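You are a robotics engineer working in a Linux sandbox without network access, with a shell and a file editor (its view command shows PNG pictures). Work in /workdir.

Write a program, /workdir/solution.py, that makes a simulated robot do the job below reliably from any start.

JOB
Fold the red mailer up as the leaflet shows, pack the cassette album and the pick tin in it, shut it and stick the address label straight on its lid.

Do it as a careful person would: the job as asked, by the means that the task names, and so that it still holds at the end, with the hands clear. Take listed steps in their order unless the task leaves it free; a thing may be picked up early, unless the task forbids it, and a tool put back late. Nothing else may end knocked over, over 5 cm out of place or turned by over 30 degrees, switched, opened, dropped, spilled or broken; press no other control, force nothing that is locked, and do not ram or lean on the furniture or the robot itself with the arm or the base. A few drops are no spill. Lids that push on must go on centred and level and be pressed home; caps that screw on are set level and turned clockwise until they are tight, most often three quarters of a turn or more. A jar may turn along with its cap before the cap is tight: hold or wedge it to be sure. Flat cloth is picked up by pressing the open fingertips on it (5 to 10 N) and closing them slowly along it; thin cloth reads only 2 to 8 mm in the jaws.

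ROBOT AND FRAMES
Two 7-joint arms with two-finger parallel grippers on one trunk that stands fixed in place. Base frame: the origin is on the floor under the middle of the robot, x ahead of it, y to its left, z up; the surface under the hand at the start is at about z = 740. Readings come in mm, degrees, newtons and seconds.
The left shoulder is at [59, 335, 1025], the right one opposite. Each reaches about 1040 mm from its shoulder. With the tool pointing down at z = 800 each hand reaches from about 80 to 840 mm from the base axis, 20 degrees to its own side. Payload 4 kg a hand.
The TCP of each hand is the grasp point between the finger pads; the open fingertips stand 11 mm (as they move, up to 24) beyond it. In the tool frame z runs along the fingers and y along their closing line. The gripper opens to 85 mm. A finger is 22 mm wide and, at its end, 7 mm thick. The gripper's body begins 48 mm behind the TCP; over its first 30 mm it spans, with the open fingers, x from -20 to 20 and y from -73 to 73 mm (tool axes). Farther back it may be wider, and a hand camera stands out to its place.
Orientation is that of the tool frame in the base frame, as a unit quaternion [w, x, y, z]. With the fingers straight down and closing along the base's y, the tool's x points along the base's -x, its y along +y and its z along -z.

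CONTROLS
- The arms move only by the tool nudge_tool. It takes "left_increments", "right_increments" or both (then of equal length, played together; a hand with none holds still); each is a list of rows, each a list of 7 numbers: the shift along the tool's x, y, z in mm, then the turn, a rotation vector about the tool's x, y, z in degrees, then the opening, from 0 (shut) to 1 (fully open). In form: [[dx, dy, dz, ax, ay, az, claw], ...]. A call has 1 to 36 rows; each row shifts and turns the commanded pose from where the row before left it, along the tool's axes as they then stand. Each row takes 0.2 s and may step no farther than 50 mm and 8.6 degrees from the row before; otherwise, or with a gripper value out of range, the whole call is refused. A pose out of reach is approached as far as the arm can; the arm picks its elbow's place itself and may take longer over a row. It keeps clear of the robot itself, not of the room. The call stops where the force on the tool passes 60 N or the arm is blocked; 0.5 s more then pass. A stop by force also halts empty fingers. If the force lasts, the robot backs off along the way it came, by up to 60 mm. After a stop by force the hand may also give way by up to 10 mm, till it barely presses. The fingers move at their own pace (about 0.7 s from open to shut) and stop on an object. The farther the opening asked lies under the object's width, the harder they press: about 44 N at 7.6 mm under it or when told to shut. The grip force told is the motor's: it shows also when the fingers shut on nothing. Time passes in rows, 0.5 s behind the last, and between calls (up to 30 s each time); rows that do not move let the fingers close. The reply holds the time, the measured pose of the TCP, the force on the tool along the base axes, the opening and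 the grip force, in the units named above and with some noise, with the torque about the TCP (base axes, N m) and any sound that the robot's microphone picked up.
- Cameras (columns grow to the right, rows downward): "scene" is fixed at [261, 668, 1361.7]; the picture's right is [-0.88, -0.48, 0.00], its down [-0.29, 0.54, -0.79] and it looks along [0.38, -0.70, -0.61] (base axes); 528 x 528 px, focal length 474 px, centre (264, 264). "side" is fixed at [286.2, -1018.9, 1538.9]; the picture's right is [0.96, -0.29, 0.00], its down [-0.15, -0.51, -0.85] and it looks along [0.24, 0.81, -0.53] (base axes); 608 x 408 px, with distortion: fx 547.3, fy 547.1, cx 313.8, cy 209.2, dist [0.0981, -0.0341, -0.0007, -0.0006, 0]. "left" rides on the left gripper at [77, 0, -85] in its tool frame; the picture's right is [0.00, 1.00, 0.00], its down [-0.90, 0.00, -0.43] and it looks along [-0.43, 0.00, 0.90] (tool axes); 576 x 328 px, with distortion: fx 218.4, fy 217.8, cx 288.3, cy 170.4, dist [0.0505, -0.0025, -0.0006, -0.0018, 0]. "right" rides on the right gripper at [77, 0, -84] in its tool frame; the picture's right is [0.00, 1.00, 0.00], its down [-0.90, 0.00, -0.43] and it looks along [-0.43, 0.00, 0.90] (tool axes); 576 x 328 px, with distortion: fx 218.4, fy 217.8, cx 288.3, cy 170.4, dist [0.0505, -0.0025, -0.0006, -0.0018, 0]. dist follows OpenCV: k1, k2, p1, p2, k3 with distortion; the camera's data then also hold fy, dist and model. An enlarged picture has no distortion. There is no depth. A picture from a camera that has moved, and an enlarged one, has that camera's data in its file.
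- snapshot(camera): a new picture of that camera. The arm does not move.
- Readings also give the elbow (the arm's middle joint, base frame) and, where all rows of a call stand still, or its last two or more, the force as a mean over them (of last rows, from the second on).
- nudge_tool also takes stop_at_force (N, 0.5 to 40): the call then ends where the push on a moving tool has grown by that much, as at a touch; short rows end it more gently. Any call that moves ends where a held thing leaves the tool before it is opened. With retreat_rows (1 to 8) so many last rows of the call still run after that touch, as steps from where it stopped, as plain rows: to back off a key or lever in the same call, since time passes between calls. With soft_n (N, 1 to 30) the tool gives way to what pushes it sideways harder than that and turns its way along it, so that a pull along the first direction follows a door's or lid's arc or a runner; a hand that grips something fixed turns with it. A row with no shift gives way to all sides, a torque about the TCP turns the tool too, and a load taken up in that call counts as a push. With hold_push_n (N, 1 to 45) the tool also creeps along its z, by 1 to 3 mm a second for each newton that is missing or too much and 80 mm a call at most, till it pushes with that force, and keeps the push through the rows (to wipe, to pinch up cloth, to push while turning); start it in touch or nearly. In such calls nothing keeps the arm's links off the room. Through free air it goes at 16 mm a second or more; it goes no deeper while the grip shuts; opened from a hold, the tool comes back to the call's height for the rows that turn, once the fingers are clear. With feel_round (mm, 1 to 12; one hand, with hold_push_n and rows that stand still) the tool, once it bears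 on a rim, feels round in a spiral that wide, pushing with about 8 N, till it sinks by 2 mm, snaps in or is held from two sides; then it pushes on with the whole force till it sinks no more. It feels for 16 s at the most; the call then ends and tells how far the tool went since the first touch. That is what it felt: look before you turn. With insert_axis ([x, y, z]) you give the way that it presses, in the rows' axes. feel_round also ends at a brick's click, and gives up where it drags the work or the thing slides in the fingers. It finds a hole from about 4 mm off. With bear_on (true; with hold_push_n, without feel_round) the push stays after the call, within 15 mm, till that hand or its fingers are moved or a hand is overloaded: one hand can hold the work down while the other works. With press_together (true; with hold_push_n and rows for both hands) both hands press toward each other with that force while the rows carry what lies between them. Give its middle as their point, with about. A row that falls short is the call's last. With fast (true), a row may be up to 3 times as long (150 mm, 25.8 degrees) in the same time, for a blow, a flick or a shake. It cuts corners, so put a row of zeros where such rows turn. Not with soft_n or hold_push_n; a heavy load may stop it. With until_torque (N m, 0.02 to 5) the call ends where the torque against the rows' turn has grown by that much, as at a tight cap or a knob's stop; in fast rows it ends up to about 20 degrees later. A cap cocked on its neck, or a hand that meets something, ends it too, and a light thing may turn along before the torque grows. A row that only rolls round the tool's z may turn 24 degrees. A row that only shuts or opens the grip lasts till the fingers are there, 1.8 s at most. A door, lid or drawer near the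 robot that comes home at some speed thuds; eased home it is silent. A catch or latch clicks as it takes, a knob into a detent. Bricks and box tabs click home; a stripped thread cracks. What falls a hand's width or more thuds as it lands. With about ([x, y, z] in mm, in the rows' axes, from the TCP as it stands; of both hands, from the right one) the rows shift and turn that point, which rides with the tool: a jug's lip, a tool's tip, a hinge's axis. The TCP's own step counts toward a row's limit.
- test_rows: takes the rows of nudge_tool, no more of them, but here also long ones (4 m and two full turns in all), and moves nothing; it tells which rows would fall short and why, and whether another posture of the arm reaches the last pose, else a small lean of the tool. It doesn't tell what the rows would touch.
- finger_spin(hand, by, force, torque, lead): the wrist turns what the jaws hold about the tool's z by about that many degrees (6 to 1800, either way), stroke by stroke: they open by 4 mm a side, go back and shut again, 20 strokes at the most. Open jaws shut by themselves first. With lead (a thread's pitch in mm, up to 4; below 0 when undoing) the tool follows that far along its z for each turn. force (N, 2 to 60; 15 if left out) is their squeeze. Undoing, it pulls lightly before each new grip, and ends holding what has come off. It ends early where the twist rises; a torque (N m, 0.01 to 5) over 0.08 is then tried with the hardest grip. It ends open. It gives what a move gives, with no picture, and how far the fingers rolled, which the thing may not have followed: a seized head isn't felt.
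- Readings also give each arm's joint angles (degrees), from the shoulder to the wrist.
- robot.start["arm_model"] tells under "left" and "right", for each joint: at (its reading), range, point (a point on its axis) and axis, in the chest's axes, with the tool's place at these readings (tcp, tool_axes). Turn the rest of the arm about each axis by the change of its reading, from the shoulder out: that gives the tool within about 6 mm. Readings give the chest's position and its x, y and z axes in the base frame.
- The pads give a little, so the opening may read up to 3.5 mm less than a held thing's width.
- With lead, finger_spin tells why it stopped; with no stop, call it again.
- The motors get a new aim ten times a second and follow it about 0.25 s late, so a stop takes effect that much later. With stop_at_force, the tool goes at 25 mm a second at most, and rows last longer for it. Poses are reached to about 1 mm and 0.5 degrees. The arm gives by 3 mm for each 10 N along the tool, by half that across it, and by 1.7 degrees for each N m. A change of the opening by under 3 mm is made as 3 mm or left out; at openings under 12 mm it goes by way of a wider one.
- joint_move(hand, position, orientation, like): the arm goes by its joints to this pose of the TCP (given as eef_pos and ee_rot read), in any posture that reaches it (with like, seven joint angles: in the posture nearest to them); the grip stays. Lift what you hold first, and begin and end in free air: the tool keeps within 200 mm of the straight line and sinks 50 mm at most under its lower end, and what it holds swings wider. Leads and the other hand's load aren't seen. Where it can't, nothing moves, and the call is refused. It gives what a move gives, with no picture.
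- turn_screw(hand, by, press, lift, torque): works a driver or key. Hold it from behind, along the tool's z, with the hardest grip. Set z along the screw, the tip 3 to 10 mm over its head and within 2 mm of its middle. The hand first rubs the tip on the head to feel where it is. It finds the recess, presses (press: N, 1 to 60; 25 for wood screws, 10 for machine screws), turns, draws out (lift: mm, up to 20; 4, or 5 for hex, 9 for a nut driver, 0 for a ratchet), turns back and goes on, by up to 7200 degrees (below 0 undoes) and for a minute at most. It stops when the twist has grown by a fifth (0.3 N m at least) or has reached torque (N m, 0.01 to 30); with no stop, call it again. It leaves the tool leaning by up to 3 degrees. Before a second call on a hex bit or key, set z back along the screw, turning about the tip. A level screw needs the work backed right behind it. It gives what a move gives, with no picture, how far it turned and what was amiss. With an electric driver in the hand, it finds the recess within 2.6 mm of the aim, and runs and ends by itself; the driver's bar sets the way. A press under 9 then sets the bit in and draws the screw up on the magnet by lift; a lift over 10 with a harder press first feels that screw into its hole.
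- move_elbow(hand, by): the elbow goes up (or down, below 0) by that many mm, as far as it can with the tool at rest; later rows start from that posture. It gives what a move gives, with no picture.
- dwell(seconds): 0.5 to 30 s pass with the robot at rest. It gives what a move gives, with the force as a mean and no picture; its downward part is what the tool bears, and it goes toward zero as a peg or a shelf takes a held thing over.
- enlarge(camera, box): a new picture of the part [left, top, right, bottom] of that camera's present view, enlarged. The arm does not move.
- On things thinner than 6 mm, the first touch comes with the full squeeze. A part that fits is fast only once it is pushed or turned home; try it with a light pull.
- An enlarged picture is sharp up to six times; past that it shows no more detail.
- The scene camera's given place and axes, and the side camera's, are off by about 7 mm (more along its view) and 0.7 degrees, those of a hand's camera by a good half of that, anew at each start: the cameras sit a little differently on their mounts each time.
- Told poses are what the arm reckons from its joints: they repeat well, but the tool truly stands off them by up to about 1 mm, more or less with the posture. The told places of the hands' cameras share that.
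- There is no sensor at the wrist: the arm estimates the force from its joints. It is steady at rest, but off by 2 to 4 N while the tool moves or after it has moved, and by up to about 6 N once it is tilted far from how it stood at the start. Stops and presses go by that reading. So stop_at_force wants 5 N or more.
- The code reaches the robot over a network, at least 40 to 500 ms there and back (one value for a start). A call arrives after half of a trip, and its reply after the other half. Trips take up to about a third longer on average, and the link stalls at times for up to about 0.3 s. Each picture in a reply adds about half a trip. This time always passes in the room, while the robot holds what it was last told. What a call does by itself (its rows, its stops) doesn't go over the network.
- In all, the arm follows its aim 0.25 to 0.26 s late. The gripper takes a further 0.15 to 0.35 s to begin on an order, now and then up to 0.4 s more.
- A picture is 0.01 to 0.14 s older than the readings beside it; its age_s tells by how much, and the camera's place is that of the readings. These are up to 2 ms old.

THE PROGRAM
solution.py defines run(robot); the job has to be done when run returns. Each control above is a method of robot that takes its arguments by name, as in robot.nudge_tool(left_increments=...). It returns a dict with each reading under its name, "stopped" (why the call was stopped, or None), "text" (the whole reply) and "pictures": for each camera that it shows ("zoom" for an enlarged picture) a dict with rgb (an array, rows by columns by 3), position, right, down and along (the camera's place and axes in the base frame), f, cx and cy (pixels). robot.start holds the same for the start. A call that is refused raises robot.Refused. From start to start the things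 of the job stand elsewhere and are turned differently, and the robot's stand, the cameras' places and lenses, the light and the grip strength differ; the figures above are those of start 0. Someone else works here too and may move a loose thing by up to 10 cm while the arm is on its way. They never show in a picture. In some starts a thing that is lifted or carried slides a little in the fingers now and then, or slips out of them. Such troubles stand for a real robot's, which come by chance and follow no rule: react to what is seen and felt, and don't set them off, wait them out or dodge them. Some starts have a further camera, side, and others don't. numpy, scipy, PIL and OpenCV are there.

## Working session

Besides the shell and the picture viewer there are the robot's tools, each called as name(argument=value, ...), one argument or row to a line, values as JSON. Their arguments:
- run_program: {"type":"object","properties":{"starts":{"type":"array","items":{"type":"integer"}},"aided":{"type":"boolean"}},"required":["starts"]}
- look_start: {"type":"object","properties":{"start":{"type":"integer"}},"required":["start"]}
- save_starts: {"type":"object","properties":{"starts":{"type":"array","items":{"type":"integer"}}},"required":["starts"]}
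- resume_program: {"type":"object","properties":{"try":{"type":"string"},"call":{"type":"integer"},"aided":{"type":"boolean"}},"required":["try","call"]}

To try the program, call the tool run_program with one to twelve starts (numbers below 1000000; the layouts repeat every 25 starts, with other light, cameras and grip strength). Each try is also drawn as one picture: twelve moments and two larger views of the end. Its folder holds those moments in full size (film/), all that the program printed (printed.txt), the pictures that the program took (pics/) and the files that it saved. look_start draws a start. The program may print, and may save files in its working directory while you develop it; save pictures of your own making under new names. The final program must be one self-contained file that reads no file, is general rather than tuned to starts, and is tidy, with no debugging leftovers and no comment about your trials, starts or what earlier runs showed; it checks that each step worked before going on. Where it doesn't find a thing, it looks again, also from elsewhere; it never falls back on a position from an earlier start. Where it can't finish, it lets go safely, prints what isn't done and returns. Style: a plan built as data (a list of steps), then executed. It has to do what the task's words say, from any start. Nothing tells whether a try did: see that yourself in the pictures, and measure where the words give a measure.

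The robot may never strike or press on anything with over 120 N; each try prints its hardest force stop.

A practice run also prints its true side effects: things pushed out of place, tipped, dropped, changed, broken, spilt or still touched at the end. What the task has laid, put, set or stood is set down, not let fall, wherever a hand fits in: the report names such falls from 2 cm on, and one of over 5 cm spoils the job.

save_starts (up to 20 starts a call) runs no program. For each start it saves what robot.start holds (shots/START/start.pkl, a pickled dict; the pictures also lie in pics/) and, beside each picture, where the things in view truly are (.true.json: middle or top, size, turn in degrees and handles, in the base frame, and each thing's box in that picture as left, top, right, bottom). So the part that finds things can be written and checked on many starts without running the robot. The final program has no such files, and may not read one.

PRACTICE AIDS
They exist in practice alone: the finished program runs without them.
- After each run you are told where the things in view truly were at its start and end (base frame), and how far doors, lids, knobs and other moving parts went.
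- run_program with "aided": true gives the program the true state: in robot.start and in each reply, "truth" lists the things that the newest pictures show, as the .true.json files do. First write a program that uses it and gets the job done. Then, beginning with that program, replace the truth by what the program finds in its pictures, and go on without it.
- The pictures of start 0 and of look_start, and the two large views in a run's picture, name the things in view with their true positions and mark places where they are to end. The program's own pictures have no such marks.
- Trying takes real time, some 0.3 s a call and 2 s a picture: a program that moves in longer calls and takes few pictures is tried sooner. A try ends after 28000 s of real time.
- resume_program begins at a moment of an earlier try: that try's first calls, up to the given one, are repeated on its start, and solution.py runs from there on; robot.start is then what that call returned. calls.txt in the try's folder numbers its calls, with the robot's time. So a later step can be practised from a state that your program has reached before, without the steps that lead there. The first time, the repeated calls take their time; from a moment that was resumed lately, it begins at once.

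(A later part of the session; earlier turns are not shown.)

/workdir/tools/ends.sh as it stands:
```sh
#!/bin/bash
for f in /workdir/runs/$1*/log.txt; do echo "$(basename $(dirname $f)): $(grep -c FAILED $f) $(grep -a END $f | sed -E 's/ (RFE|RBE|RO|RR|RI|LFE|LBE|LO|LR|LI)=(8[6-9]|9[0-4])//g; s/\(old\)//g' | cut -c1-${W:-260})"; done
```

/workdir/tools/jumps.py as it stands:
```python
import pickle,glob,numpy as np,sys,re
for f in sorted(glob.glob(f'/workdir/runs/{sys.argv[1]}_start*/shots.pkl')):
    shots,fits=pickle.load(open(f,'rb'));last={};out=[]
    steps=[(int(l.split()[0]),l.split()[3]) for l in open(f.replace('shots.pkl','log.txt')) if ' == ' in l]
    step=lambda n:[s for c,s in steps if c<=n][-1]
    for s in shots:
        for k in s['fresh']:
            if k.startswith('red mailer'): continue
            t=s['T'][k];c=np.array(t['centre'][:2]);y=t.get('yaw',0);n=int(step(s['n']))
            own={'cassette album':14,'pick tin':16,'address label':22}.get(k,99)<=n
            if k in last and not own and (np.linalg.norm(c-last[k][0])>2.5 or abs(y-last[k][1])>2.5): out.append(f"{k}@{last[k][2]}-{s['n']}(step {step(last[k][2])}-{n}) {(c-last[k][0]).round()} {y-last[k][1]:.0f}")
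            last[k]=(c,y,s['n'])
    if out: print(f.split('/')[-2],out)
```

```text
truly, at the start (base frame, mm): red mailer middle [626.0, -30.0, 741.0], turned -74.0 degrees; cassette album middle [781.0, 236.0, 774.0], turned -110.0 degrees; red mailer inside top [629.0, -29.0, 743.0], turned -74.0 degrees; pick tin middle [542.0, 293.0, 750.0], turned -101.0 degrees; address label middle [571.0, -350.0, 816.0], turned -76.0 degrees; red mailer left inner wall middle [578.0, 134.0, 741.0], turned to 0.0 degrees (shut 90.0, open 0.0); red mailer left wall top middle [586.0, 107.0, 741.0], turned to 0.0 degrees (shut 90.0, open 0.0); red mailer left front ear middle [520.0, 52.0, 741.0], turned to -0.0 degrees (shut 90.0, open 0.0); red mailer left outer wall middle [594.0, 79.0, 741.0], turned to -0.0 degrees (shut 90.0, open 0.0); red mailer right front ear middle [581.0, -156.0, 741.0], turned to -0.0 degrees (shut 90.0, open 0.0); red mailer front wall middle [549.0, -52.0, 741.0], turned to 0.0 degrees (shut 90.0, open 0.0); red mailer left back ear middle [670.0, 96.0, 741.0], turned to 0.0 degrees (shut 90.0, open 0.0); red mailer right outer wall middle [657.0, -139.0, 741.0], turned to -0.0 degrees (shut 90.0, open 0.0); label feeder middle [623.0, -338.0, 777.0], turned -76.0 degrees; red mailer right wall top middle [665.0, -167.0, 741.0], turned to 0.0 degrees (shut 90.0, open 0.0); red mailer left lid wing middle [751.0, 106.0, 741.0], turned to 0.0 degrees (shut 90.0, open 0.0)
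truly, at the end (base frame, mm): red mailer middle [561.0, -12.0, 741.0], turned -88.0 degrees; cassette album middle [550.0, -15.0, 751.0], turned -87.0 degrees; pick tin middle [555.0, -25.0, 770.0], turned -87.0 degrees; address label middle [567.0, -14.0, 792.0], turned -88.0 degrees; label feeder middle [623.0, -338.0, 777.0], turned -76.0 degrees; red mailer right wall top middle [565.0, -97.0, 793.0], turned to 87.1 degrees (shut 90.0, open 0.0); red mailer right front ear middle [532.0, -98.0, 767.0], turned to 89.4 degrees (shut 90.0, open 0.0); red mailer left wall top middle [558.0, 73.0, 793.0], turned to 88.0 degrees (shut 90.0, open 0.0); red mailer right outer wall middle [565.0, -101.0, 767.0], turned to 89.4 degrees (shut 90.0, open 0.0); red mailer right inner wall middle [564.0, -93.0, 768.0], turned to 92.1 degrees (shut 90.0, open 0.0); red mailer left front ear middle [526.0, 72.0, 767.0], turned to 89.4 degrees (shut 90.0, open 0.0); red mailer right lid wing middle [570.0, -85.0, 772.0], turned to 103.3 degrees (shut 90.0, open 0.0); red mailer left outer wall middle [558.0, 76.0, 767.0], turned to 89.4 degrees (shut 90.0, open 0.0); red mailer right back ear middle [597.0, -96.0, 768.0], turned to 89.4 degrees (shut 90.0, open 0.0); red mailer left inner wall middle [558.0, 69.0, 768.0], turned to 91.2 degrees (shut 90.0, open 0.0); red mailer left lid wing middle [564.0, 61.0, 772.0], turned to 103.3 degrees (shut 90.0, open 0.0)
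truly, parts that move: red mailer left inner wall turns from 90 (shut) to 0 (open) degrees: 0 at the start, 0 to 109.6 on the way, 91.2 at the end; red mailer left wall top turns from 90 (shut) to 0 (open) degrees: 0 at the start, 0 to 91.1 on the way, 88 at the end; red mailer left front ear turns from 90 (shut) to 0 (open) degrees: -0 at the start, -27.9 to 161.1 on the way, 89.4 at the end; red mailer left outer wall turns from 90 (shut) to 0 (open) degrees: -0 at the start, -0 to 90.5 on the way, 89.4 at the end; red mailer right front ear turns from 90 (shut) to 0 (open) degrees: -0 at the start, -27.9 to 155.9 on the way, 89.4 at the end; red mailer front wall turns from 90 (shut) to 0 (open) degrees: 0 at the start, 0 to 146.8 on the way, 86.4 at the end; red mailer left back ear turns from 90 (shut) to 0 (open) degrees: 0 at the start, -0.4 to 162.3 on the way, 89.4 at the end; red mailer right outer wall turns from 90 (shut) to 0 (open) degrees: -0 at the start, -0 to 90.5 on the way, 89.4 at the end
all done 1170s real 2082s

start 44: the program ran to its end; ended at 1117 s after 469 calls; force stops 0; side effects: none; picture: runs/084_start44/film.png
truly, at the start (base frame, mm): red mailer middle [598.0, -21.0, 741.0], turned -84.0 degrees; cassette album middle [828.0, 255.0, 774.0], turned -70.0 degrees; red mailer inside top [602.0, -20.0, 743.0], turned -84.0 degrees; pick tin middle [714.0, 318.0, 750.0], turned -84.0 degrees; address label middle [789.0, -235.0, 816.0], turned -122.0 degrees; red mailer right front ear middle [531.0, -136.0, 741.0], turned to -0.0 degrees (shut 90.0, open 0.0); red mailer front wall middle [520.0, -28.0, 741.0], turned to 0.0 degrees (shut 90.0, open 0.0); red mailer right outer wall middle [610.0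, -134.0, 741.0], turned to -0.0 degrees (shut 90.0, open 0.0); red mailer right wall top middle [613.0, -163.0, 741.0], turned to 0.0 degrees (shut 90.0, open 0.0); red mailer left inner wall middle [581.0, 150.0, 741.0], turned to 0.0 degrees (shut 90.0, open 0.0); red mailer right inner wall middle [615.0, -191.0, 741.0], turned to 0.0 degrees (shut 90.0, open 0.0); red mailer left wall top middle [584.0, 122.0, 741.0], turned to 0.0 degrees (shut 90.0, open 0.0); red mailer left front ear middle [510.0, 80.0, 741.0], turned to -0.0 degrees (shut 90.0, open 0.0); red mailer left outer wall middle [587.0, 93.0, 741.0], turned to -0.0 degrees (shut 90.0, open 0.0); red mailer right back ear middle [687.0, -121.0, 741.0], turned to 0.0 degrees (shut 90.0, open 0.0); red mailer back wall middle [678.0, -13.0, 741.0], turned to -0.0 degrees (shut 90.0, open 0.0)
truly, at the end (base frame, mm): red mailer middle [555.0, -11.0, 741.0], turned -88.0 degrees; cassette album middle [545.0, -14.0, 751.0], turned -88.0 degrees; red mailer inside top [559.0, -11.0, 743.0], turned -88.0 degrees; pick tin middle [550.0, -24.0, 770.0], turned -88.0 degrees; address label middle [562.0, -14.0, 792.0], turned -89.0 degrees; red mailer right wall top middle [558.0, -97.0, 793.0], turned to 89.6 degrees (shut 90.0, open 0.0); red mailer right front ear middle [526.0, -98.0, 767.0], turned to 89.4 degrees (shut 90.0, open 0.0); red mailer left wall top middle [553.0, 74.0, 793.0], turned to 89.0 degrees (shut 90.0, open 0.0); red mailer right outer wall middle [558.0, -100.0, 767.0], turned to 89.4 degrees (shut 90.0, open 0.0); red mailer right inner wall middle [558.0, -93.0, 768.0], turned to 89.6 degrees (shut 90.0, open 0.0); red mailer left front ear middle [521.0, 73.0, 767.0],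 turned to 89.4 degrees (shut 90.0, open 0.0); red mailer right lid wing middle [564.0, -84.0, 772.0], turned to 103.3 degrees (shut 90.0, open 0.0); red mailer left outer wall middle [553.0, 77.0, 767.0], turned to 89.4 degrees (shut 90.0, open 0.0); red mailer right back ear middle [591.0, -95.0, 768.0], turned to 89.4 degrees (shut 90.0, open 0.0); red mailer left inner wall middle [553.0, 70.0, 768.0], turned to 90.2 degrees (shut 90.0, open 0.0); red mailer left lid wing middle [559.0, 62.0, 772.0], turned to 103.3 degrees (shut 90.0, open 0.0)
truly, parts that move: red mailer right front ear turns from 90 (shut) to 0 (open) degrees: -0 at the start, -27.3 to 156.3 on the way, 89.4 at the end; red mailer front wall turns from 90 (shut) to 0 (open) degrees: 0 at the start, 0 to 145.9 on the way, 86.9 at the end; red mailer right outer wall turns from 90 (shut) to 0 (open) degrees: -0 at the start, -0 to 90.5 on the way, 89.4 at the end; red mailer right wall top turns from 90 (shut) to 0 (open) degrees: 0 at the start, 0 to 94.3 on the way, 89.6 at the end; red mailer left inner wall turns from 90 (shut) to 0 (open) degrees: 0 at the start, 0 to 108.7 on the way, 90.2 at the end; red mailer right inner wall turns from 90 (shut) to 0 (open) degrees: 0 at the start, 0 to 108.9 on the way, 89.6 at the end; red mailer left wall top turns from 90 (shut) to 0 (open) degrees: 0 at the start, 0 to 92.9 on the way, 89 at the end; red mailer left front ear turns from 90 (shut) to 0 (open) degrees: -0 at the start, -27.3 to 160.2 on the way, 89.4 at the end
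all done 1117s real 1912s

start 46: the program ran to its end; ended at 1166 s after 448 calls; force stops 0; side effects: none; picture: runs/084_start46/film.png
truly, at the start (base frame, mm): red mailer middle [629.0, 70.0, 741.0], turned -99.0 degrees; cassette album middle [842.0, 225.0, 774.0], turned -86.0 degrees; red mailer inside top [633.0, 70.0, 743.0], turned -99.0 degrees; pick tin middle [774.0, 271.0, 750.0], turned -100.0 degrees; address label middle [759.0, -323.0, 816.0], turned -67.0 degrees; red mailer right inner wall middle [601.0, -99.0, 741.0], turned to 0.0 degrees (shut 90.0, open 0.0); red mailer right wall top middle [606.0, -71.0, 741.0], turned to 0.0 degrees (shut 90.0, open 0.0); red mailer right front ear middle [534.0, -24.0, 741.0], turned to -0.0 degrees (shut 90.0, open 0.0); red mailer right outer wall middle [611.0, -42.0, 741.0], turned to -0.0 degrees (shut 90.0, open 0.0); red mailer right back ear middle [689.0, -49.0, 741.0], turned to 0.0 degrees (shut 90.0, open 0.0); red mailer front wall middle [551.0, 83.0, 741.0], turned to 0.0 degrees (shut 90.0, open 0.0); red mailer left front ear middle [570.0, 190.0, 741.0], turned to -0.0 degrees (shut 90.0, open 0.0); red mailer right lid wing middle [770.0, -50.0, 741.0], turned to 0.0 degrees (shut 90.0, open 0.0); red mailer back wall middle [708.0, 57.0, 741.0], turned to -0.0 degrees (shut 90.0, open 0.0); red mailer left inner wall middle [657.0, 239.0, 741.0], turned to 0.0 degrees (shut 90.0, open 0.0); red mailer left wall top middle [653.0, 211.0, 741.0], turned to 0.0 degrees (shut 90.0, open 0.0)
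truly, at the end (base frame, mm): red mailer middle [603.0, -23.0, 741.0], turned -88.0 degrees; red mailer inside top [607.0, -23.0, 743.0], turned -88.0 degrees; address label middle [608.0, -25.0, 792.0], turned -89.0 degrees; red mailer right wall top middle [605.0, -108.0, 793.0], turned to 88.2 degrees (shut 90.0, open 0.0); red mailer right front ear middle [573.0, -109.0, 767.0], turned to 89.4 degrees (shut 90.0, open 0.0); red mailer right outer wall middle [605.0, -112.0, 767.0], turned to 89.4 degrees (shut 90.0, open 0.0); red mailer right inner wall middle [605.0, -105.0, 768.0], turned to 91.0 degrees (shut 90.0, open 0.0); red mailer right lid wing middle [611.0, -96.0, 772.0], turned to 103.3 degrees (shut 90.0, open 0.0); red mailer left wall top middle [600.0, 62.0, 793.0], turned to 88.8 degrees (shut 90.0, open 0.0); red mailer left front ear middle [568.0, 61.0, 767.0], turned to 89.4 degrees (shut 90.0, open 0.0); red mailer right back ear middle [638.0, -107.0, 768.0], turned to 89.4 degrees (shut 90.0, open 0.0); red mailer left outer wall middle [600.0, 65.0, 767.0], turned to 89.4 degrees (shut 90.0, open 0.0); red mailer left inner wall middle [600.0, 58.0, 768.0], turned to 90.4 degrees (shut 90.0, open 0.0); red mailer left lid wing middle [607.0, 50.0, 772.0], turned to 103.3 degrees (shut 90.0, open 0.0); red mailer front wall middle [547.0, -25.0, 767.0], turned to 86.5 degrees (shut 90.0, open 0.0); red mailer tuck flap middle [554.0, -25.0, 766.0], turned to 80.6 degrees (shut 90.0, open 0.0)
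truly, parts that move: red mailer right inner wall turns from 90 (shut) to 0 (open) degrees: 0 at the start, 0 to 110 on the way, 91 at the end; red mailer right wall top turns from 90 (shut) to 0 (open) degrees: 0 at the start, 0 to 93.1 on the way, 88.2 at the end; red mailer right front ear turns from 90 (shut) to 0 (open) degrees: -0 at the start, -27.9 to 157.8 on the way, 89.4 at the end; red mailer right outer wall turns from 90 (shut) to 0 (open) degrees: -0 at the start, -0 to 90.5 on the way, 89.4 at the end; red mailer right back ear turns from 90 (shut) to 0 (open) degrees: 0 at the start, 0 to 163.9 on the way, 89.4 at the end; red mailer front wall turns from 90 (shut) to 0 (open) degrees: 0 at the start, 0 to 146.5 on the way, 86.5 at the end; red mailer left front ear turns from 90 (shut) to 0 (open) degrees: -0 at the start, -27.9 to 159 on the way, 89.4 at the end; red mailer right lid wing turns from 90 (shut) to 0 (open) degrees: 0 at the start, 0 to 172 on the way, 103.3 at the end
all done 1165s real 1951s

start 47: the program ran to its end; ended at 1068 s after 478 calls; force stops 0; side effects: none; picture: runs/084_start47/film.png
truly, at the start (base frame, mm): red mailer middle [633.0, 1.0, 741.0], turned -85.0 degrees; cassette album middle [741.0, 218.0, 774.0], turned -69.0 degrees; red mailer inside top [637.0, 2.0, 743.0], turned -85.0 degrees; pick tin middle [746.0, 333.0, 750.0], turned -102.0 degrees; address label middle [728.0, -198.0, 816.0], turned -106.0 degrees; red mailer right front ear middle [565.0, -113.0, 741.0], turned to -0.0 degrees (shut 90.0, open 0.0); red mailer right inner wall middle [648.0, -169.0, 741.0], turned to 0.0 degrees (shut 90.0, open 0.0); red mailer right wall top middle [646.0, -141.0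, 741.0], turned to 0.0 degrees (shut 90.0, open 0.0); red mailer right outer wall middle [643.0, -112.0, 741.0], turned to -0.0 degrees (shut 90.0, open 0.0); red mailer front wall middle [555.0, -5.0, 741.0], turned to 0.0 degrees (shut 90.0, open 0.0); red mailer right back ear middle [721.0, -100.0, 741.0], turned to 0.0 degrees (shut 90.0, open 0.0); label feeder middle [779.0, -213.0, 777.0], turned -106.0 degrees; red mailer left inner wall middle [619.0, 172.0, 741.0], turned to 0.0 degrees (shut 90.0, open 0.0); red mailer left front ear middle [546.0, 103.0, 741.0], turned to -0.0 degrees (shut 90.0, open 0.0); red mailer left wall top middle [621.0, 144.0, 741.0], turned to 0.0 degrees (shut 90.0, open 0.0); red mailer back wall middle [713.0, 8.0, 741.0], turned to -0.0 degrees (shut 90.0, open 0.0)
truly, at the end (base frame, mm): red mailer middle [558.0, 17.0, 741.0], turned -88.0 degrees; cassette album middle [552.0, 14.0, 751.0], turned -87.0 degrees; red mailer inside top [562.0, 17.0, 743.0], turned -88.0 degrees; pick tin middle [556.0, 4.0, 770.0], turned -87.0 degrees; address label middle [564.0, 15.0, 792.0], turned -88.0 degrees; red mailer left wall top middle [554.0, 102.0, 793.0], turned to 88.5 degrees (shut 90.0, open 0.0); red mailer left front ear middle [522.0, 101.0, 767.0], turned to 89.4 degrees (shut 90.0, open 0.0); red mailer left outer wall middle [554.0, 106.0, 767.0], turned to 89.4 degrees (shut 90.0, open 0.0); red mailer left inner wall middle [554.0, 98.0, 768.0], turned to 90.7 degrees (shut 90.0, open 0.0); red mailer right wall top middle [561.0, -68.0, 793.0], turned to 88.0 degrees (shut 90.0, open 0.0); red mailer left lid wing middle [561.0, 90.0, 772.0], turned to 103.3 degrees (shut 90.0, open 0.0); red mailer left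 back ear middle [587.0, 103.0, 768.0], turned to 89.4 degrees (shut 90.0, open 0.0); red mailer right front ear middle [529.0, -69.0, 767.0], turned to 89.4 degrees (shut 90.0, open 0.0); red mailer right outer wall middle [561.0, -71.0, 767.0], turned to 89.4 degrees (shut 90.0, open 0.0); red mailer right inner wall middle [561.0, -64.0, 768.0], turned to 91.2 degrees (shut 90.0, open 0.0); red mailer right lid wing middle [567.0, -55.0, 772.0], turned to 103.3 degrees (shut 90.0, open 0.0)
truly, parts that move: red mailer right front ear turns from 90 (shut) to 0 (open) degrees: -0 at the start, -28.9 to 154.5 on the way, 89.4 at the end; red mailer right inner wall turns from 90 (shut) to 0 (open) degrees: 0 at the start, 0 to 107.9 on the way, 91.2 at the end; red mailer right wall top turns from 90 (shut) to 0 (open) degrees: 0 at the start, 0 to 91.8 on the way, 88 at the end; red mailer right outer wall turns from 90 (shut) to 0 (open) degrees: -0 at the start, -0 to 90.5 on the way, 89.4 at the end; red mailer front wall turns from 90 (shut) to 0 (open) degrees: 0 at the start, 0 to 147 on the way, 86.8 at the end; red mailer right back ear turns from 90 (shut) to 0 (open) degrees: 0 at the start, 0 to 167.1 on the way, 89.4 at the end; red mailer left inner wall turns from 90 (shut) to 0 (open) degrees: 0 at the start, 0 to 109.6 on the way, 90.7 at the end; red mailer left front ear turns from 90 (shut) to 0 (open) degrees: -0 at the start, -28.9 to 162.1 on the way, 89.4 at the end
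all done 1068s real 1923s
```

```bash
cd /workdir; ls; wc -l src/*; cat src/g_label.py
```

```text
__pycache__
ex.py
lib.py
pics
runs
shots
solution.py
src
src_082
start0
tools
view
      0 src/__pycache__
    389 src/a_base.py
    383 src/b_see.py
    233 src/c_job.py
    350 src/d_fold.py
    183 src/e_pack.py
    162 src/f_shut.py
    131 src/g_label.py
     62 src/z_plan.py
   1893 total
from f_shut import *


# ---------------------------------------------------------------------------------------------
# The label.  Its frame has y along its long side; the edge at -x hangs over the feeder.
# ---------------------------------------------------------------------------------------------

LID_MIDDLE = vec(4, 0, 54)
PEEL = ((0, 4, 18), (2, 10, 28), (6, 20, 35), (13, 35, 35), (22, 52, 35), (33, 70, 35), (45, 95, 35), (45, 115, 30))


def label_grip(heading, gap):
    """Level fingers, one over the other, on the near right corner of the label."""
    return Pose(vec(-10 - 11 * np.sin(np.radians(heading)), -32, 0), rot(Z, heading) @ aim(X, -Y), gap)


def pitched(pose, angle):
    """The fingers pointing down by an angle."""
    return pose._replace(axes=rot(-pose.axes[:, 0], angle) @ pose.axes)


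def peeling_path(heading):
    grip = label_grip(heading, 30).moved(0, 0, -1)
    way_in = [pitched(pose, 8) for pose in (grip.backed(50).moved(0, 0, 120), grip.backed(50).moved(0, 0, 8), grip)]
    return way_in + [Frame(grip.tip + [0, y, z], rot(X, 8 - tilt)) * pitched(Pose(vec(0, 0, 0), grip.axes), 8) for y, z, tilt in PEEL]


def has_label(job):
    return 0.15 < job.rig.gap('right') < 2


def peel_label(job):
    """Takes the label by its overhanging corner and peels it off along its length."""
    shape, state = job.find('label')
    frame = shape.frames(state)[0]
    paths = {heading: [frame * pose for pose in peeling_path(heading)] for heading in (75, 60, 45, 30, 15)}
    job.label_heading = job.easiest('right', paths)
    path = paths[job.label_heading]
    job.reach('right', path, Frame())
    if not job.is_still_there(shape, state, [job.see('right')]):
        raise Failed('the label has been moved')
    if not job.feel('right', path[1:3], mm=10):
        job.go('right', [path[2].opened(gap) for gap in (20, 12, 6, 0, 0, 0)], Frame())
    if not has_label(job):
        job.go('right', path[2::-1], Frame(), mm=10)
        raise Failed('the label is not in the fingers')
    job.go('right', path[3:], Frame(), mm=4, deg=4)
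    if not has_label(job):
        raise Failed('the label does not come off the feeder')


def look_at_lid(job, height):
    middle = job.box(LID_MIDDLE + height * Z)
    return [job.look('left', middle, 240, job.box.axes @ lean('left', *angles)) for angles in ((35, 0, 45), (25, 25, 0))]


def see_label(job, views, height, slope):
    """Finds the label over the middle of the lid.  Returns its frame, made level, in the mailer's."""
    middle = job.box(LID_MIDDLE + height * Z)
    expected = {'x': middle[0], 'y': middle[1], 'yaw': job.box.yaw, 'z': middle[2] - TABLE, 'slope': slope}
    fit = track(LABEL, expected, views, {'x': 8, 'y': 8, 'yaw': 8, 'z': 4, 'slope': 5})
    if not fit.good:
        raise Failed('the label is not seen over the lid')
    return Frame(job.box.local(place(fit.state).origin), rot(Z, fit.state['yaw'] - job.box.yaw))


def on_lid(hand, u, v, height, out=20):
    return touching(lean(hand, out), LID_MIDDLE + [u, v, height], -Z)


def lowered(job, slope, height, tilt, gap=0.0, back=0.0):
    """The right hand with the label, whose far end is at a height over the lid."""
    grip = label_grip(job.label_heading, 0)
    end = Frame(LID_MIDDLE + [0, 45, height], rot(X, -slope))
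    return Pose(end(grip.backed(back).tip - [0, 45, 0]), rot(X, -tilt) @ grip.axes, gap)


def aim_label(job):
    """Holds the label over the lid and sees how it hangs in the fingers."""
    for _ in range(3):
        job.measure(['left'], {'back': 2, 'lid': 3})
        job.reach('right', [lowered(job, 15, 70, 15), lowered(job, 8.5, 0, 24)])
        job.go('right', [lowered(job, 15, 25, 15)], mm=8)
        views = look_at_lid(job, 28)
        if job.is_still_there(MAILER, job.mailer, views):
            break
    seen = see_label(job, views, 28, 24)
    back = rot(Z, -seen.yaw)
    job.label_aim = job.box * Frame(LID_MIDDLE * [1, 1, 0] - back @ seen.origin, back)


def stick_label(job):
    """Lays the label's far end on the lid.  The left hand holds it down while the right one comes off the glue."""
    def lower(*stages, **options):
        job.go('right', [lowered(job, *stage) for stage in stages], job.label_aim, **options)

    job.reach('left', [on_lid('left', 0, 60, 70), on_lid('left', 0, 14, 0)])
    lower((15, 25, 15), (15, 6, 15), (12, -1, 20), mm=3)
    job.go('left', [on_lid('left', 0, 36, 14)], mm=15)
    job.go('left', [on_lid('left', 0, 36, -8)], mm=3)
    lower((9.5, 0, 24), mm=3)
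    job.go('left', [on_lid('left', 0, 12, -9)], mm=3)
    lower(*[(10.5, 0, 24, 12)] * 4)
    lower(*[(10.5, 0, 24, 12, back) for back in (8, 16, 30, 45)], mm=3)
    lower((10.5, 40, 24, 12, 110), mm=15)
    job.go('left', [on_lid('left', 0, 12, 8)], mm=5)
    job.go('left', [on_lid('left', 0, 60, 70)])


def smooth_label(job):
    """Strokes the label down, lane by lane, while the right hand keeps the box from sliding."""
    job.measure(['left'], {'back': 2, 'lid': 3})
    hold = on_lid('right', -5, -82, 0, 40)
    job.approach({'right': [hold.backed(70), hold], 'left': [on_lid('left', 0, 60, 90), on_lid('left', 0, -42, 0)]})
    job.go('right', [hold.moved(0, 0, 8)], mm=15)
    job.go('right', [hold.moved(0, 0, -9)], mm=3)
    for u in (0, -20, 20):
        job.go('left', [on_lid('left', u, 40, 8)], mm=15)
        job.go('left', [on_lid('left', u, 40, -6), on_lid('left', u, -44, -6), on_lid('left', u, -42, 8)], mm=4)
    job.go('left', [on_lid('left', 0, 40, 70)])
    job.go('right', [hold.moved(0, 0, 8)], mm=4)
    job.go('right', [hold.backed(100)])
    job.measure(SIDE, {'back': 2, 'lid': 3})
    seen = see_label(job, look_at_lid(job, 0), 0, 0)
    if np.abs(seen.origin - LID_MIDDLE)[:2].max() > 12 or abs(seen.yaw) > 6:
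        raise Failed('the label is not straight on the lid')


def withdraw(job):
    for hand in SIDE:
        job.park(hand)wc: src/__pycache__: Is a directory
```

```bash
cd /workdir; tools/ends.sh 084; python3 tools/jumps.py 084; grep -n -i -E "FAILED|left the tool|again" runs/084_start*/log.txt | cut -c1-220 | head -40; ls runs/084_start*/pics/000_side.png
```

```text
084_start27: 0 447 1123s END all done T(560,-11,4) LW=103 RW=103 cassette[548, -14, 751] y4 t90 tin[553, -23, 770] y4 t0 label[565, -13, 792] y3 t2
084_start29: 0 472 1100s END all done T(561,-2,4) LW=103 RW=103 cassette[553, -6, 751] y4 t90 tin[558, -14, 770] y5 t0 label[566, -4, 792] y3 t2
084_start32: 0 455 1095s END all done T(557,-7,2) LW=103 RW=103 cassette[546, -9, 751] y3 t90 tin[551, -19, 770] y2 t0 label[564, -10, 792] y1 t2
084_start33: 0 451 1021s END all done T(561,-15,1) LW=103 RW=103 cassette[549, -17, 751] y1 t90 tin[555, -28, 770] y2 t0 label[568, -18, 792] y1 t2
084_start34: 0 468 1121s END all done T(560,1,5) LW=103 RW=103 cassette[548, -3, 751] y4 t90 tin[554, -14, 770] y5 t0 label[566, -1, 792] y4 t2
084_start35: 0 460 1142s END all done T(558,-12,1) LW=103 RW=103 cassette[546, -15, 751] y2 t90 tin[551, -26, 770] y2 t0 label[564, -15, 792] y1 t2
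084_start40: 0 461 1157s END all done T(606,-20,3) LW=103 RW=103 cassette[599, -24, 751] y4 t90 tin[603, -33, 770] y4 t0 label[611, -21, 792] y3 t2
084_start42: 2 440 1100s END failed at 24 line the label up over the lid: a place is out of reach of the right hand T(555,-13,1) FW=87 BW=84 L=95 TF=83 RW=103 cassette[542, -17, 751] y1 t90 tin[548, -25, 770] y1 t0 label[587, -175, 953] y8 t57
084_start43: 0 460 1170s END all done T(561,-12,2) RW=103 cassette[550, -15, 751] y3 t90 tin[555, -25, 770] y3 t0 label[567, -14, 792] y2 t2
084_start44: 2 469 1117s END all done T(555,-11,2) LW=103 RW=103 cassette[545, -14, 751] y2 t90 tin[550, -24, 770] y2 t0 label[562, -14, 792] y1 t2
084_start46: 0 448 1165s END all done T(603,-23,2) LW=103 RW=103 cassette[594, -26, 751] y2 t90 tin[599, -36, 770] y2 t0 label[608, -25, 792] y1 t2
084_start47: 0 478 1068s END all done T(558,17,2) LW=103 RW=103 cassette[552, 14, 751] y3 t90 tin[556, 4, 770] y3 t0 label[564, 15, 792] y2 t2
runs/084_start42/log.txt:240:428 1080s FAILED a place is out of reach of the right hand ['aim_label:1776', 'reach:889']
runs/084_start42/log.txt:244:436 1090s FAILED a place is out of reach of the right hand ['aim_label:1776', 'reach:889']
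runs/084_start42/log.txt:249:440 1100s END failed at 24 line the label up over the lid: a place is out of reach of the right hand T(555,-13,1) FW=87 BW=84 L=95 TF=83 LR=89 RFE=89 RBE=89 RW=103 RO=89 RR=88 RI=91 cassette[
runs/084_start44/log.txt:216:382 918s FAILED the label has been moved ['peel_label:1735']
runs/084_start44/log.txt:222:394 950s FAILED the label has been moved ['peel_label:1735']
runs/084_start27/pics/000_side.png
runs/084_start29/pics/000_side.png
runs/084_start32/pics/000_side.png
runs/084_start33/pics/000_side.png
runs/084_start34/pics/000_side.png
runs/084_start35/pics/000_side.png
runs/084_start40/pics/000_side.png
runs/084_start42/pics/000_side.png
runs/084_start43/pics/000_side.png
runs/084_start44/pics/000_side.png
runs/084_start46/pics/000_side.png
runs/084_start47/pics/000_side.png
```

```bash
cd /workdir; cat src/a_base.py
```

```text
"""Folds the red mailer, packs the cassette and the tin, shuts the lid and sticks the label on it.

Lengths are in mm, angles in degrees.  The mailer's own frame has its origin under the middle of
its floor, u toward the lid, v to the left and z up.
"""
import re
from collections import namedtuple

import cv2
import numpy as np
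from scipy.spatial import cKDTree
from scipy.spatial.transform import Rotation

X, Y, Z = np.eye(3)
TABLE = 740.0
SIDE = {'left': 1, 'right': -1}
OTHER = {'left': 'right', 'right': 'left'}


class Failed(Exception):
    """A step did not work."""


# ---------------------------------------------------------------------------------------------
# Geometry
# ---------------------------------------------------------------------------------------------

def vec(*values):
    return np.array(values, float)


def unit(v):
    return np.asarray(v, float) / np.linalg.norm(v)


def skew(v):
    return np.array([[0, -v[2], v[1]], [v[2], 0, -v[0]], [-v[1], v[0], 0]], float)


def rot(axis, degrees):
    k, a = skew(axis), np.radians(degrees)
    return np.eye(3) + np.sin(a) * k + (1 - np.cos(a)) * k @ k


def turn_between(a, b):
    """Rotation vector, in the axes of a, that turns a into b."""
    return Rotation.from_matrix(a.T @ b).as_rotvec(degrees=True)


def turned(rotvec):
    return Rotation.from_rotvec(rotvec, degrees=True).as_matrix()


def wrap(degrees, period=360):
    return (degrees + period / 2) % period - period / 2


def aim(z, x):
    """Tool axes from the direction of the fingers and of the camera's side."""
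    return np.column_stack([x, np.cross(z, x), z])


class Frame:
    """A place and axes."""

    def __init__(self, origin=(0, 0, 0), axes=np.eye(3)):
        self.origin, self.axes = np.asarray(origin, float), axes

    def __call__(self, points):
        return np.asarray(points, float) @ self.axes.T + self.origin

    def __mul__(self, other):
        if isinstance(other, Frame):
            return Frame(self(other.origin), self.axes @ other.axes)
        return Pose(self(other.tip), self.axes @ other.axes, other.gap)

    @property
    def yaw(self):
        return np.degrees(np.arctan2(self.axes[1, 0], self.axes[0, 0]))

    def local(self, points):
        return (np.asarray(points, float) - self.origin) @ self.axes


def on_table(x, y, yaw=0.0):
    return Frame((x, y, TABLE), rot(Z, yaw))


def hinge(point, axis, degrees):
    axes = rot(axis, degrees)
    return Frame(point - axes @ point, axes)


# ---------------------------------------------------------------------------------------------
# The hands and arms
# ---------------------------------------------------------------------------------------------

DOWN = aim(-Z, -X)
CAMERA = vec(77, 0, -85)
FINGERTIP = np.array([[a * 11, b * 7, 0] for a in (1, -1) for b in (1, -1)]
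                     + [[a * 8, b * 13, -6.5] for a in (1, -1) for b in (1, -1)], float)


def finger_length(gap):
    """How far the fingertips stand beyond the TCP at this opening."""
    return np.sqrt(57.5 ** 2 - (gap / 2 - 5.6) ** 2) - 33.0


class Pose(namedtuple('Pose', 'tip axes gap', defaults=[0.0])):
    """A hand: the point between its fingertips, its axes and its opening."""

    @property
    def tcp(self):
        return self.tip - self.axes[:, 2] * finger_length(self.gap)

    def moved(self, *shift):
        return self._replace(tip=self.tip + vec(*shift))

    def backed(self, distance):
        return self._replace(tip=self.tip - self.axes[:, 2] * distance)

    def opened(self, gap):
        return self._replace(gap=gap)

    def jaws(self, gap):
        """Only the fingers move."""
        return self.opened(gap).backed(finger_length(self.gap) - finger_length(gap))

    def at_height(self, z):
        return self.moved(0, 0, max(0, z - self.tip[2]))

    def towards(self, other, t):
        return Pose(self.tip + (other.tip - self.tip) * t,
                    self.axes @ turned(turn_between(self.axes, other.axes) * t),
                    self.gap + (other.gap - self.gap) * t)

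    def steps_to(self, other, mm, deg):
        far = max(np.linalg.norm(other.tcp - self.tcp) / mm,
                  np.linalg.norm(turn_between(self.axes, other.axes)) / deg)
        return max(1, int(np.ceil(far - 1e-6)))


def lean(hand, out=0.0, forward=0.0, camera=0.0):
    """Tool axes with the wrist leaning out to the hand's own side and the fingers pointing forward.

    The camera is on the robot's side at camera = 0 and on the inner side at 90.
    """
    s = SIDE[hand]
    return rot(Y, -forward) @ rot(X, -s * out) @ rot(Z, s * camera) @ DOWN


def touching(axes, point, direction):
    """Shut fingers that just touch a surface at a point, pushing in a direction."""
    return Pose(point - direction * max(FINGERTIP @ axes.T @ direction), axes)


def watching(point, axes, distance, gap=85.0):
    """A hand whose camera has a point in the middle of its free view."""
    ray = rot(Y, -12) @ Z
    return Pose(point - axes @ (CAMERA + distance * ray - finger_length(gap) * Z), axes, gap)


def hand_balls(pose):
    """Balls (x, y, z, radius) that enclose a hand and its wrist."""
    half = pose.gap / 2
    balls = [(x, s * (half + 5), z, 9) for s in (1, -1) for x in (-5, 5) for z in (-7, -18, -29, -40)]
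    balls += [(x, s * y, z, r) for s in (1, -1) for x in (-6, 6) for y, z, r in
              ((half + 8, -52, 15), (half * 0.7 + 22, -66, 15), (half * 0.5 + 37, -80, 15),
               (half * 0.25 + 50, -92, 15), (half * 0.4 + 12, -78, 15), (40, -106, 18))]
    balls += [(0, 0, -102, 26), (0, 0, -130, 42), (-38, 0, -130, 26), (45, 0, -140, 26),
              (78, 0, -120, 26), (55, -22, -185, 28), (55, 22, -185, 28)]
    balls += [(0, 0, z, 48) for z in range(-170, -340, -40)]
    balls = np.array(balls, float)
    return np.column_stack([Frame(pose.tip, pose.axes)(balls[:, :3]), balls[:, 3]])


def along_path(path, mm=25.0, deg=7.0):
    poses = [path[0]]
    for a, b in zip(path, path[1:]):
        n = a.steps_to(b, mm, deg)
        poses += [a.towards(b, k / n) for k in range(1, n + 1)]
    return poses


def sweep(path):
    return np.array([hand_balls(pose) for pose in along_path(path)])


class Room:
    """Points on the things, and balls round the other arm, that a hand has to keep clear of."""

    def __init__(self, points, balls=((0, 0, 0, 0),)):
        self.tree, self.balls = cKDTree(np.vstack([[(0, 0, 0)], *points])), np.array(balls, float)

    def clearance(self, balls):
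        things = self.tree.query(balls[..., :3], distance_upper_bound=150)[0]
        arm = np.linalg.norm(balls[..., None, :3] - self.balls[:, :3], axis=-1) - self.balls[:, 3]
        return (np.minimum(things, arm.min(-1)) - balls[..., 3]).min(-1)

    def route(self, start, end):
        """The lowest way between two poses that is free."""
        def crowding(path):
            return np.sum(np.maximum(0, 25 - self.clearance(sweep(path))) ** 3) + 300 * len(along_path(path))

        heights = [max(start.tip[2], end.tip[2]), TABLE + 130, TABLE + 200, TABLE + 270]
        return min([[start, end]] + [[start, start.at_height(z), end.at_height(z), end] for z in heights], key=crowding)


class Arm:
    """Kinematics of one arm, for many postures at once."""

    def __init__(self, hand, start):
        model = start['arm_model'][hand]
        chest = Frame(start['chest position'], np.array(start['chest axes']).T)
        self.side = SIDE[hand]
        self.zero = np.array(model['at'])
        self.low, self.high = np.array(model['range']).T
        self.points = chest(model['point'])
        self.axes = np.array([chest.axes @ unit(a) for a in model['axis']])
        self.tool = chest * Frame(model['tcp'], np.array(model['tool_axes']).T)

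    def forward(self, q):
        """TCP, tool axes, joint places and joint axes."""
        angles = np.radians(q - self.zero)[:, :, None, None]
        r, t = np.tile(np.eye(3), (len(q), 1, 1)), np.zeros((len(q), 3))
        places, axes = [], []
        for i, (point, axis) in enumerate(zip(self.points, self.axes)):
            places.append(r @ point + t)
            axes.append(r @ axis)
            k = skew(axis)
            r = r @ (np.eye(3) + np.sin(angles[:, i]) * k + (1 - np.cos(angles[:, i])) * (k @ k))
            t = places[-1] - r @ point
        return r @ self.tool.origin + t, r @ self.tool.axes, np.stack(places, 1), np.stack(axes, 1)

    def solve(self, q, pose, rounds):
        """Postures near q that reach a pose, and by how much each misses it."""
        goal = pose.tcp
        for _ in range(rounds):
            tcp, r, places, axes = self.forward(q)
            error = np.hstack([(goal - tcp) / 300,
                               Rotation.from_matrix(pose.axes @ r.transpose(0, 2, 1)).as_rotvec()])
            jac = np.concatenate([np.cross(axes, tcp[:, None] - places) / 300, axes], 2)
            normal = jac.transpose(0, 2, 1) @ jac + 1e-3 * np.eye(6)
            step = (jac @ np.linalg.solve(normal, error[..., None]))[..., 0]
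            step /= np.maximum(1, np.abs(step).max(1, keepdims=True) / 0.3)
            q = np.clip(q + np.degrees(step), self.low, self.high)
        return q, np.linalg.norm(error, axis=1) * 300

    def postures(self, pose):
        """Many different postures, elbow up, that reach a pose."""
        seeds = np.random.default_rng(0).uniform(self.low, self.high, (80, 7)) * [.35, 0, .6, .7, .8, .7, .9]
        q, miss = self.solve(seeds + [0, 60, 0, 0, 0, 0, 0], pose, 50)
        return q[(miss < 1) & (q[:, 1] > 0)]

    def links(self, q):
        """Points along the upper arm and the forearm."""
        places = self.forward(q)[2]
        t = np.linspace(0, 1, 7)[None, :, None]
        return np.concatenate([places[:, a, None] * (1 - t) + places[:, b, None] * t
                               for a, b in ((1, 3), (3, 5))], 1)

    def ease(self, q, poses, other):
        """How easily each posture follows the poses: about the degrees that its joints have to spare."""
        worst = np.full(len(q), 30.0)
        for pose in poses:
            q, miss = self.solve(q, pose, 4)
            links = self.links(q)
            elbow = links[:, 6]
            apart = np.linalg.norm(links[:, 4:, None] - other[:, :3], axis=3) - other[:, 3] - 48
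            worst = np.min([worst, np.minimum(q - self.low, self.high - q).min(1), np.abs(q[:, 5]) + 5,
                            (elbow[:, 2] - TABLE - 140) / 5, 33 - 3 * miss, 5 + apart.min((1, 2)) / 3,
                            (780 - elbow[:, 1] * self.side) / 4,
                            (elbow[:, 1] * self.side + np.maximum(elbow[:, 0] - 100, 0)) / 5], axis=0)
        return worst


class Rig:
    """The robot, moved by poses of its fingertips."""

    def __init__(self, robot):
        self.robot = robot
        self.reply = robot.start
        self.arms = {hand: Arm(hand, robot.start) for hand in SIDE}
        self.told = {hand: self.measured(hand) for hand in SIDE}
        self.heard = ''

    def note(self, reply):
        self.reply = reply
        self.heard += reply['text']
        return reply

    def gap(self, hand):
        return self.reply[hand + '_finger_gap']

    def force(self, hand):
        return np.array(self.reply[hand + '_ft_force'])

    def joints(self, hand):
        return np.array([self.reply[hand + '_joint angles']], float)

    def measured(self, hand, gap=None):
        gap = np.clip(self.gap(hand), 0, 85) if gap is None else gap
        w, x, y, z = self.reply[hand + '_ee_rot']
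        axes = Rotation.from_quat([x, y, z, w]).as_matrix()
        return Pose(self.reply[hand + '_eef_pos'] + axes[:, 2] * finger_length(gap), axes, gap)

    def balls(self, hand):
        links = self.arms[hand].links(self.joints(hand))[0]
        return np.vstack([hand_balls(self.measured(hand)), np.column_stack([links, np.full(len(links), 58)])])

    def wait(self, seconds):
        self.note(self.robot.dwell(seconds=seconds))

    def rows(self, goals, mm, deg):
        """Poses of both hands, row by row, from where they are through the goals."""
        rows, now = [], self.told
        for goal in goals:
            n = max(now[hand].steps_to(goal[hand], mm, deg) for hand in SIDE)
            rows += [{hand: now[hand].towards(goal[hand], k / n) for hand in SIDE} for k in range(1, n + 1)]
            now = goal
        return rows

    def increments(self, hand, rows):
        """The rows as the robot takes them: it rounds shifts to 0.1 mm, so each makes up for the one before."""
        poses = [self.told[hand]] + [row[hand] for row in rows]
        at, increments = poses[0].tcp, []
        for a, b in zip(poses, poses[1:]):
            shift = np.round(a.axes.T @ (b.tcp - at), 1)
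            at = at + a.axes @ shift
            increments.append([*shift.tolist(), *turn_between(a.axes, b.axes).tolist(), float(np.clip(b.gap / 85, 0, 1))])
        return increments

    def move(self, paths, mm=40.0, deg=8.0, carrying=False, **options):
        """Moves the hands in step along their paths.  Returns why they were stopped, if they were."""
        goals = [{hand: paths[hand][min(i, len(paths[hand]) - 1)] if hand in paths else self.told[hand]
                  for hand in SIDE} for i in range(max(map(len, paths.values())))]
        rows, hands = self.rows(goals, mm, deg), list(paths)
        for _ in range(30):
            part = rows[:36]
            sent = {hand + '_increments': self.increments(hand, part) for hand in hands}
            stopped = self.note(self.robot.nudge_tool(**sent, **options))['stopped']
            if not stopped:
                self.told, rows = dict(part[-1]), rows[36:]
                if not rows:
                    break
                continue
            row = re.search(r'row (\d+)', stopped)
            done = min(int(row.group(1)), len(part)) if row else 1
            self.told = {hand: self.measured(hand, part[done - 1][hand].gap) for hand in SIDE}
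            if carrying or 'left the tool' not in stopped:
                break
            rows, hands = self.rows(rows[done - 1:done], min(mm, 8), deg) + rows[done:], list(SIDE)
        return stopped

    def swing(self, hand, pose, postures):
        """Goes to a pose by the joints, in the first posture that there is a way to; both ends must be high up."""
        x, y, z, w = Rotation.from_matrix(pose.axes).as_quat().tolist()
        pose = pose.opened(self.told[hand].gap)
        for posture in postures:
            try:
                self.note(self.robot.joint_move(hand=hand, position=pose.tcp.tolist(), orientation=[w, x, y, z],
                                                like=posture.tolist()))
            except self.robot.Refused:
                continue
            self.told[hand] = pose
            self.settle(hand)
            return

    def is_at(self, hand, pose, mm, deg):
        return pose.steps_to(self.measured(hand, pose.gap), mm, deg) == 1

    def settle(self, hand):
        """Whether a free hand is where it was told to be.  If not, its next move starts from where it is."""
        told = self.told[hand]
        if not self.is_at(hand, told, 2, 1.5):
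            self.wait(0.6)
        if not self.is_at(hand, told, 2, 1.5):
            self.told[hand] = self.measured(hand, told.gap)
        return self.told[hand] is told

    def home(self, hand, axes=None, gap=None):
        """A pose high up on the hand's own side."""
        axes = lean(hand, 15) if axes is None else axes
        tip = vec(440, SIDE[hand] * 330, TABLE + 310) + axes[:, 2] * [170, 110, 0]
        return Pose(tip, axes, self.told[hand].gap if gap is None else gap)

    def ease(self, hand, path, postures=None):
        postures = self.joints(hand) if postures is None else postures
        return self.arms[hand].ease(postures, along_path(path, 50, 12), self.balls(OTHER[hand]))
```

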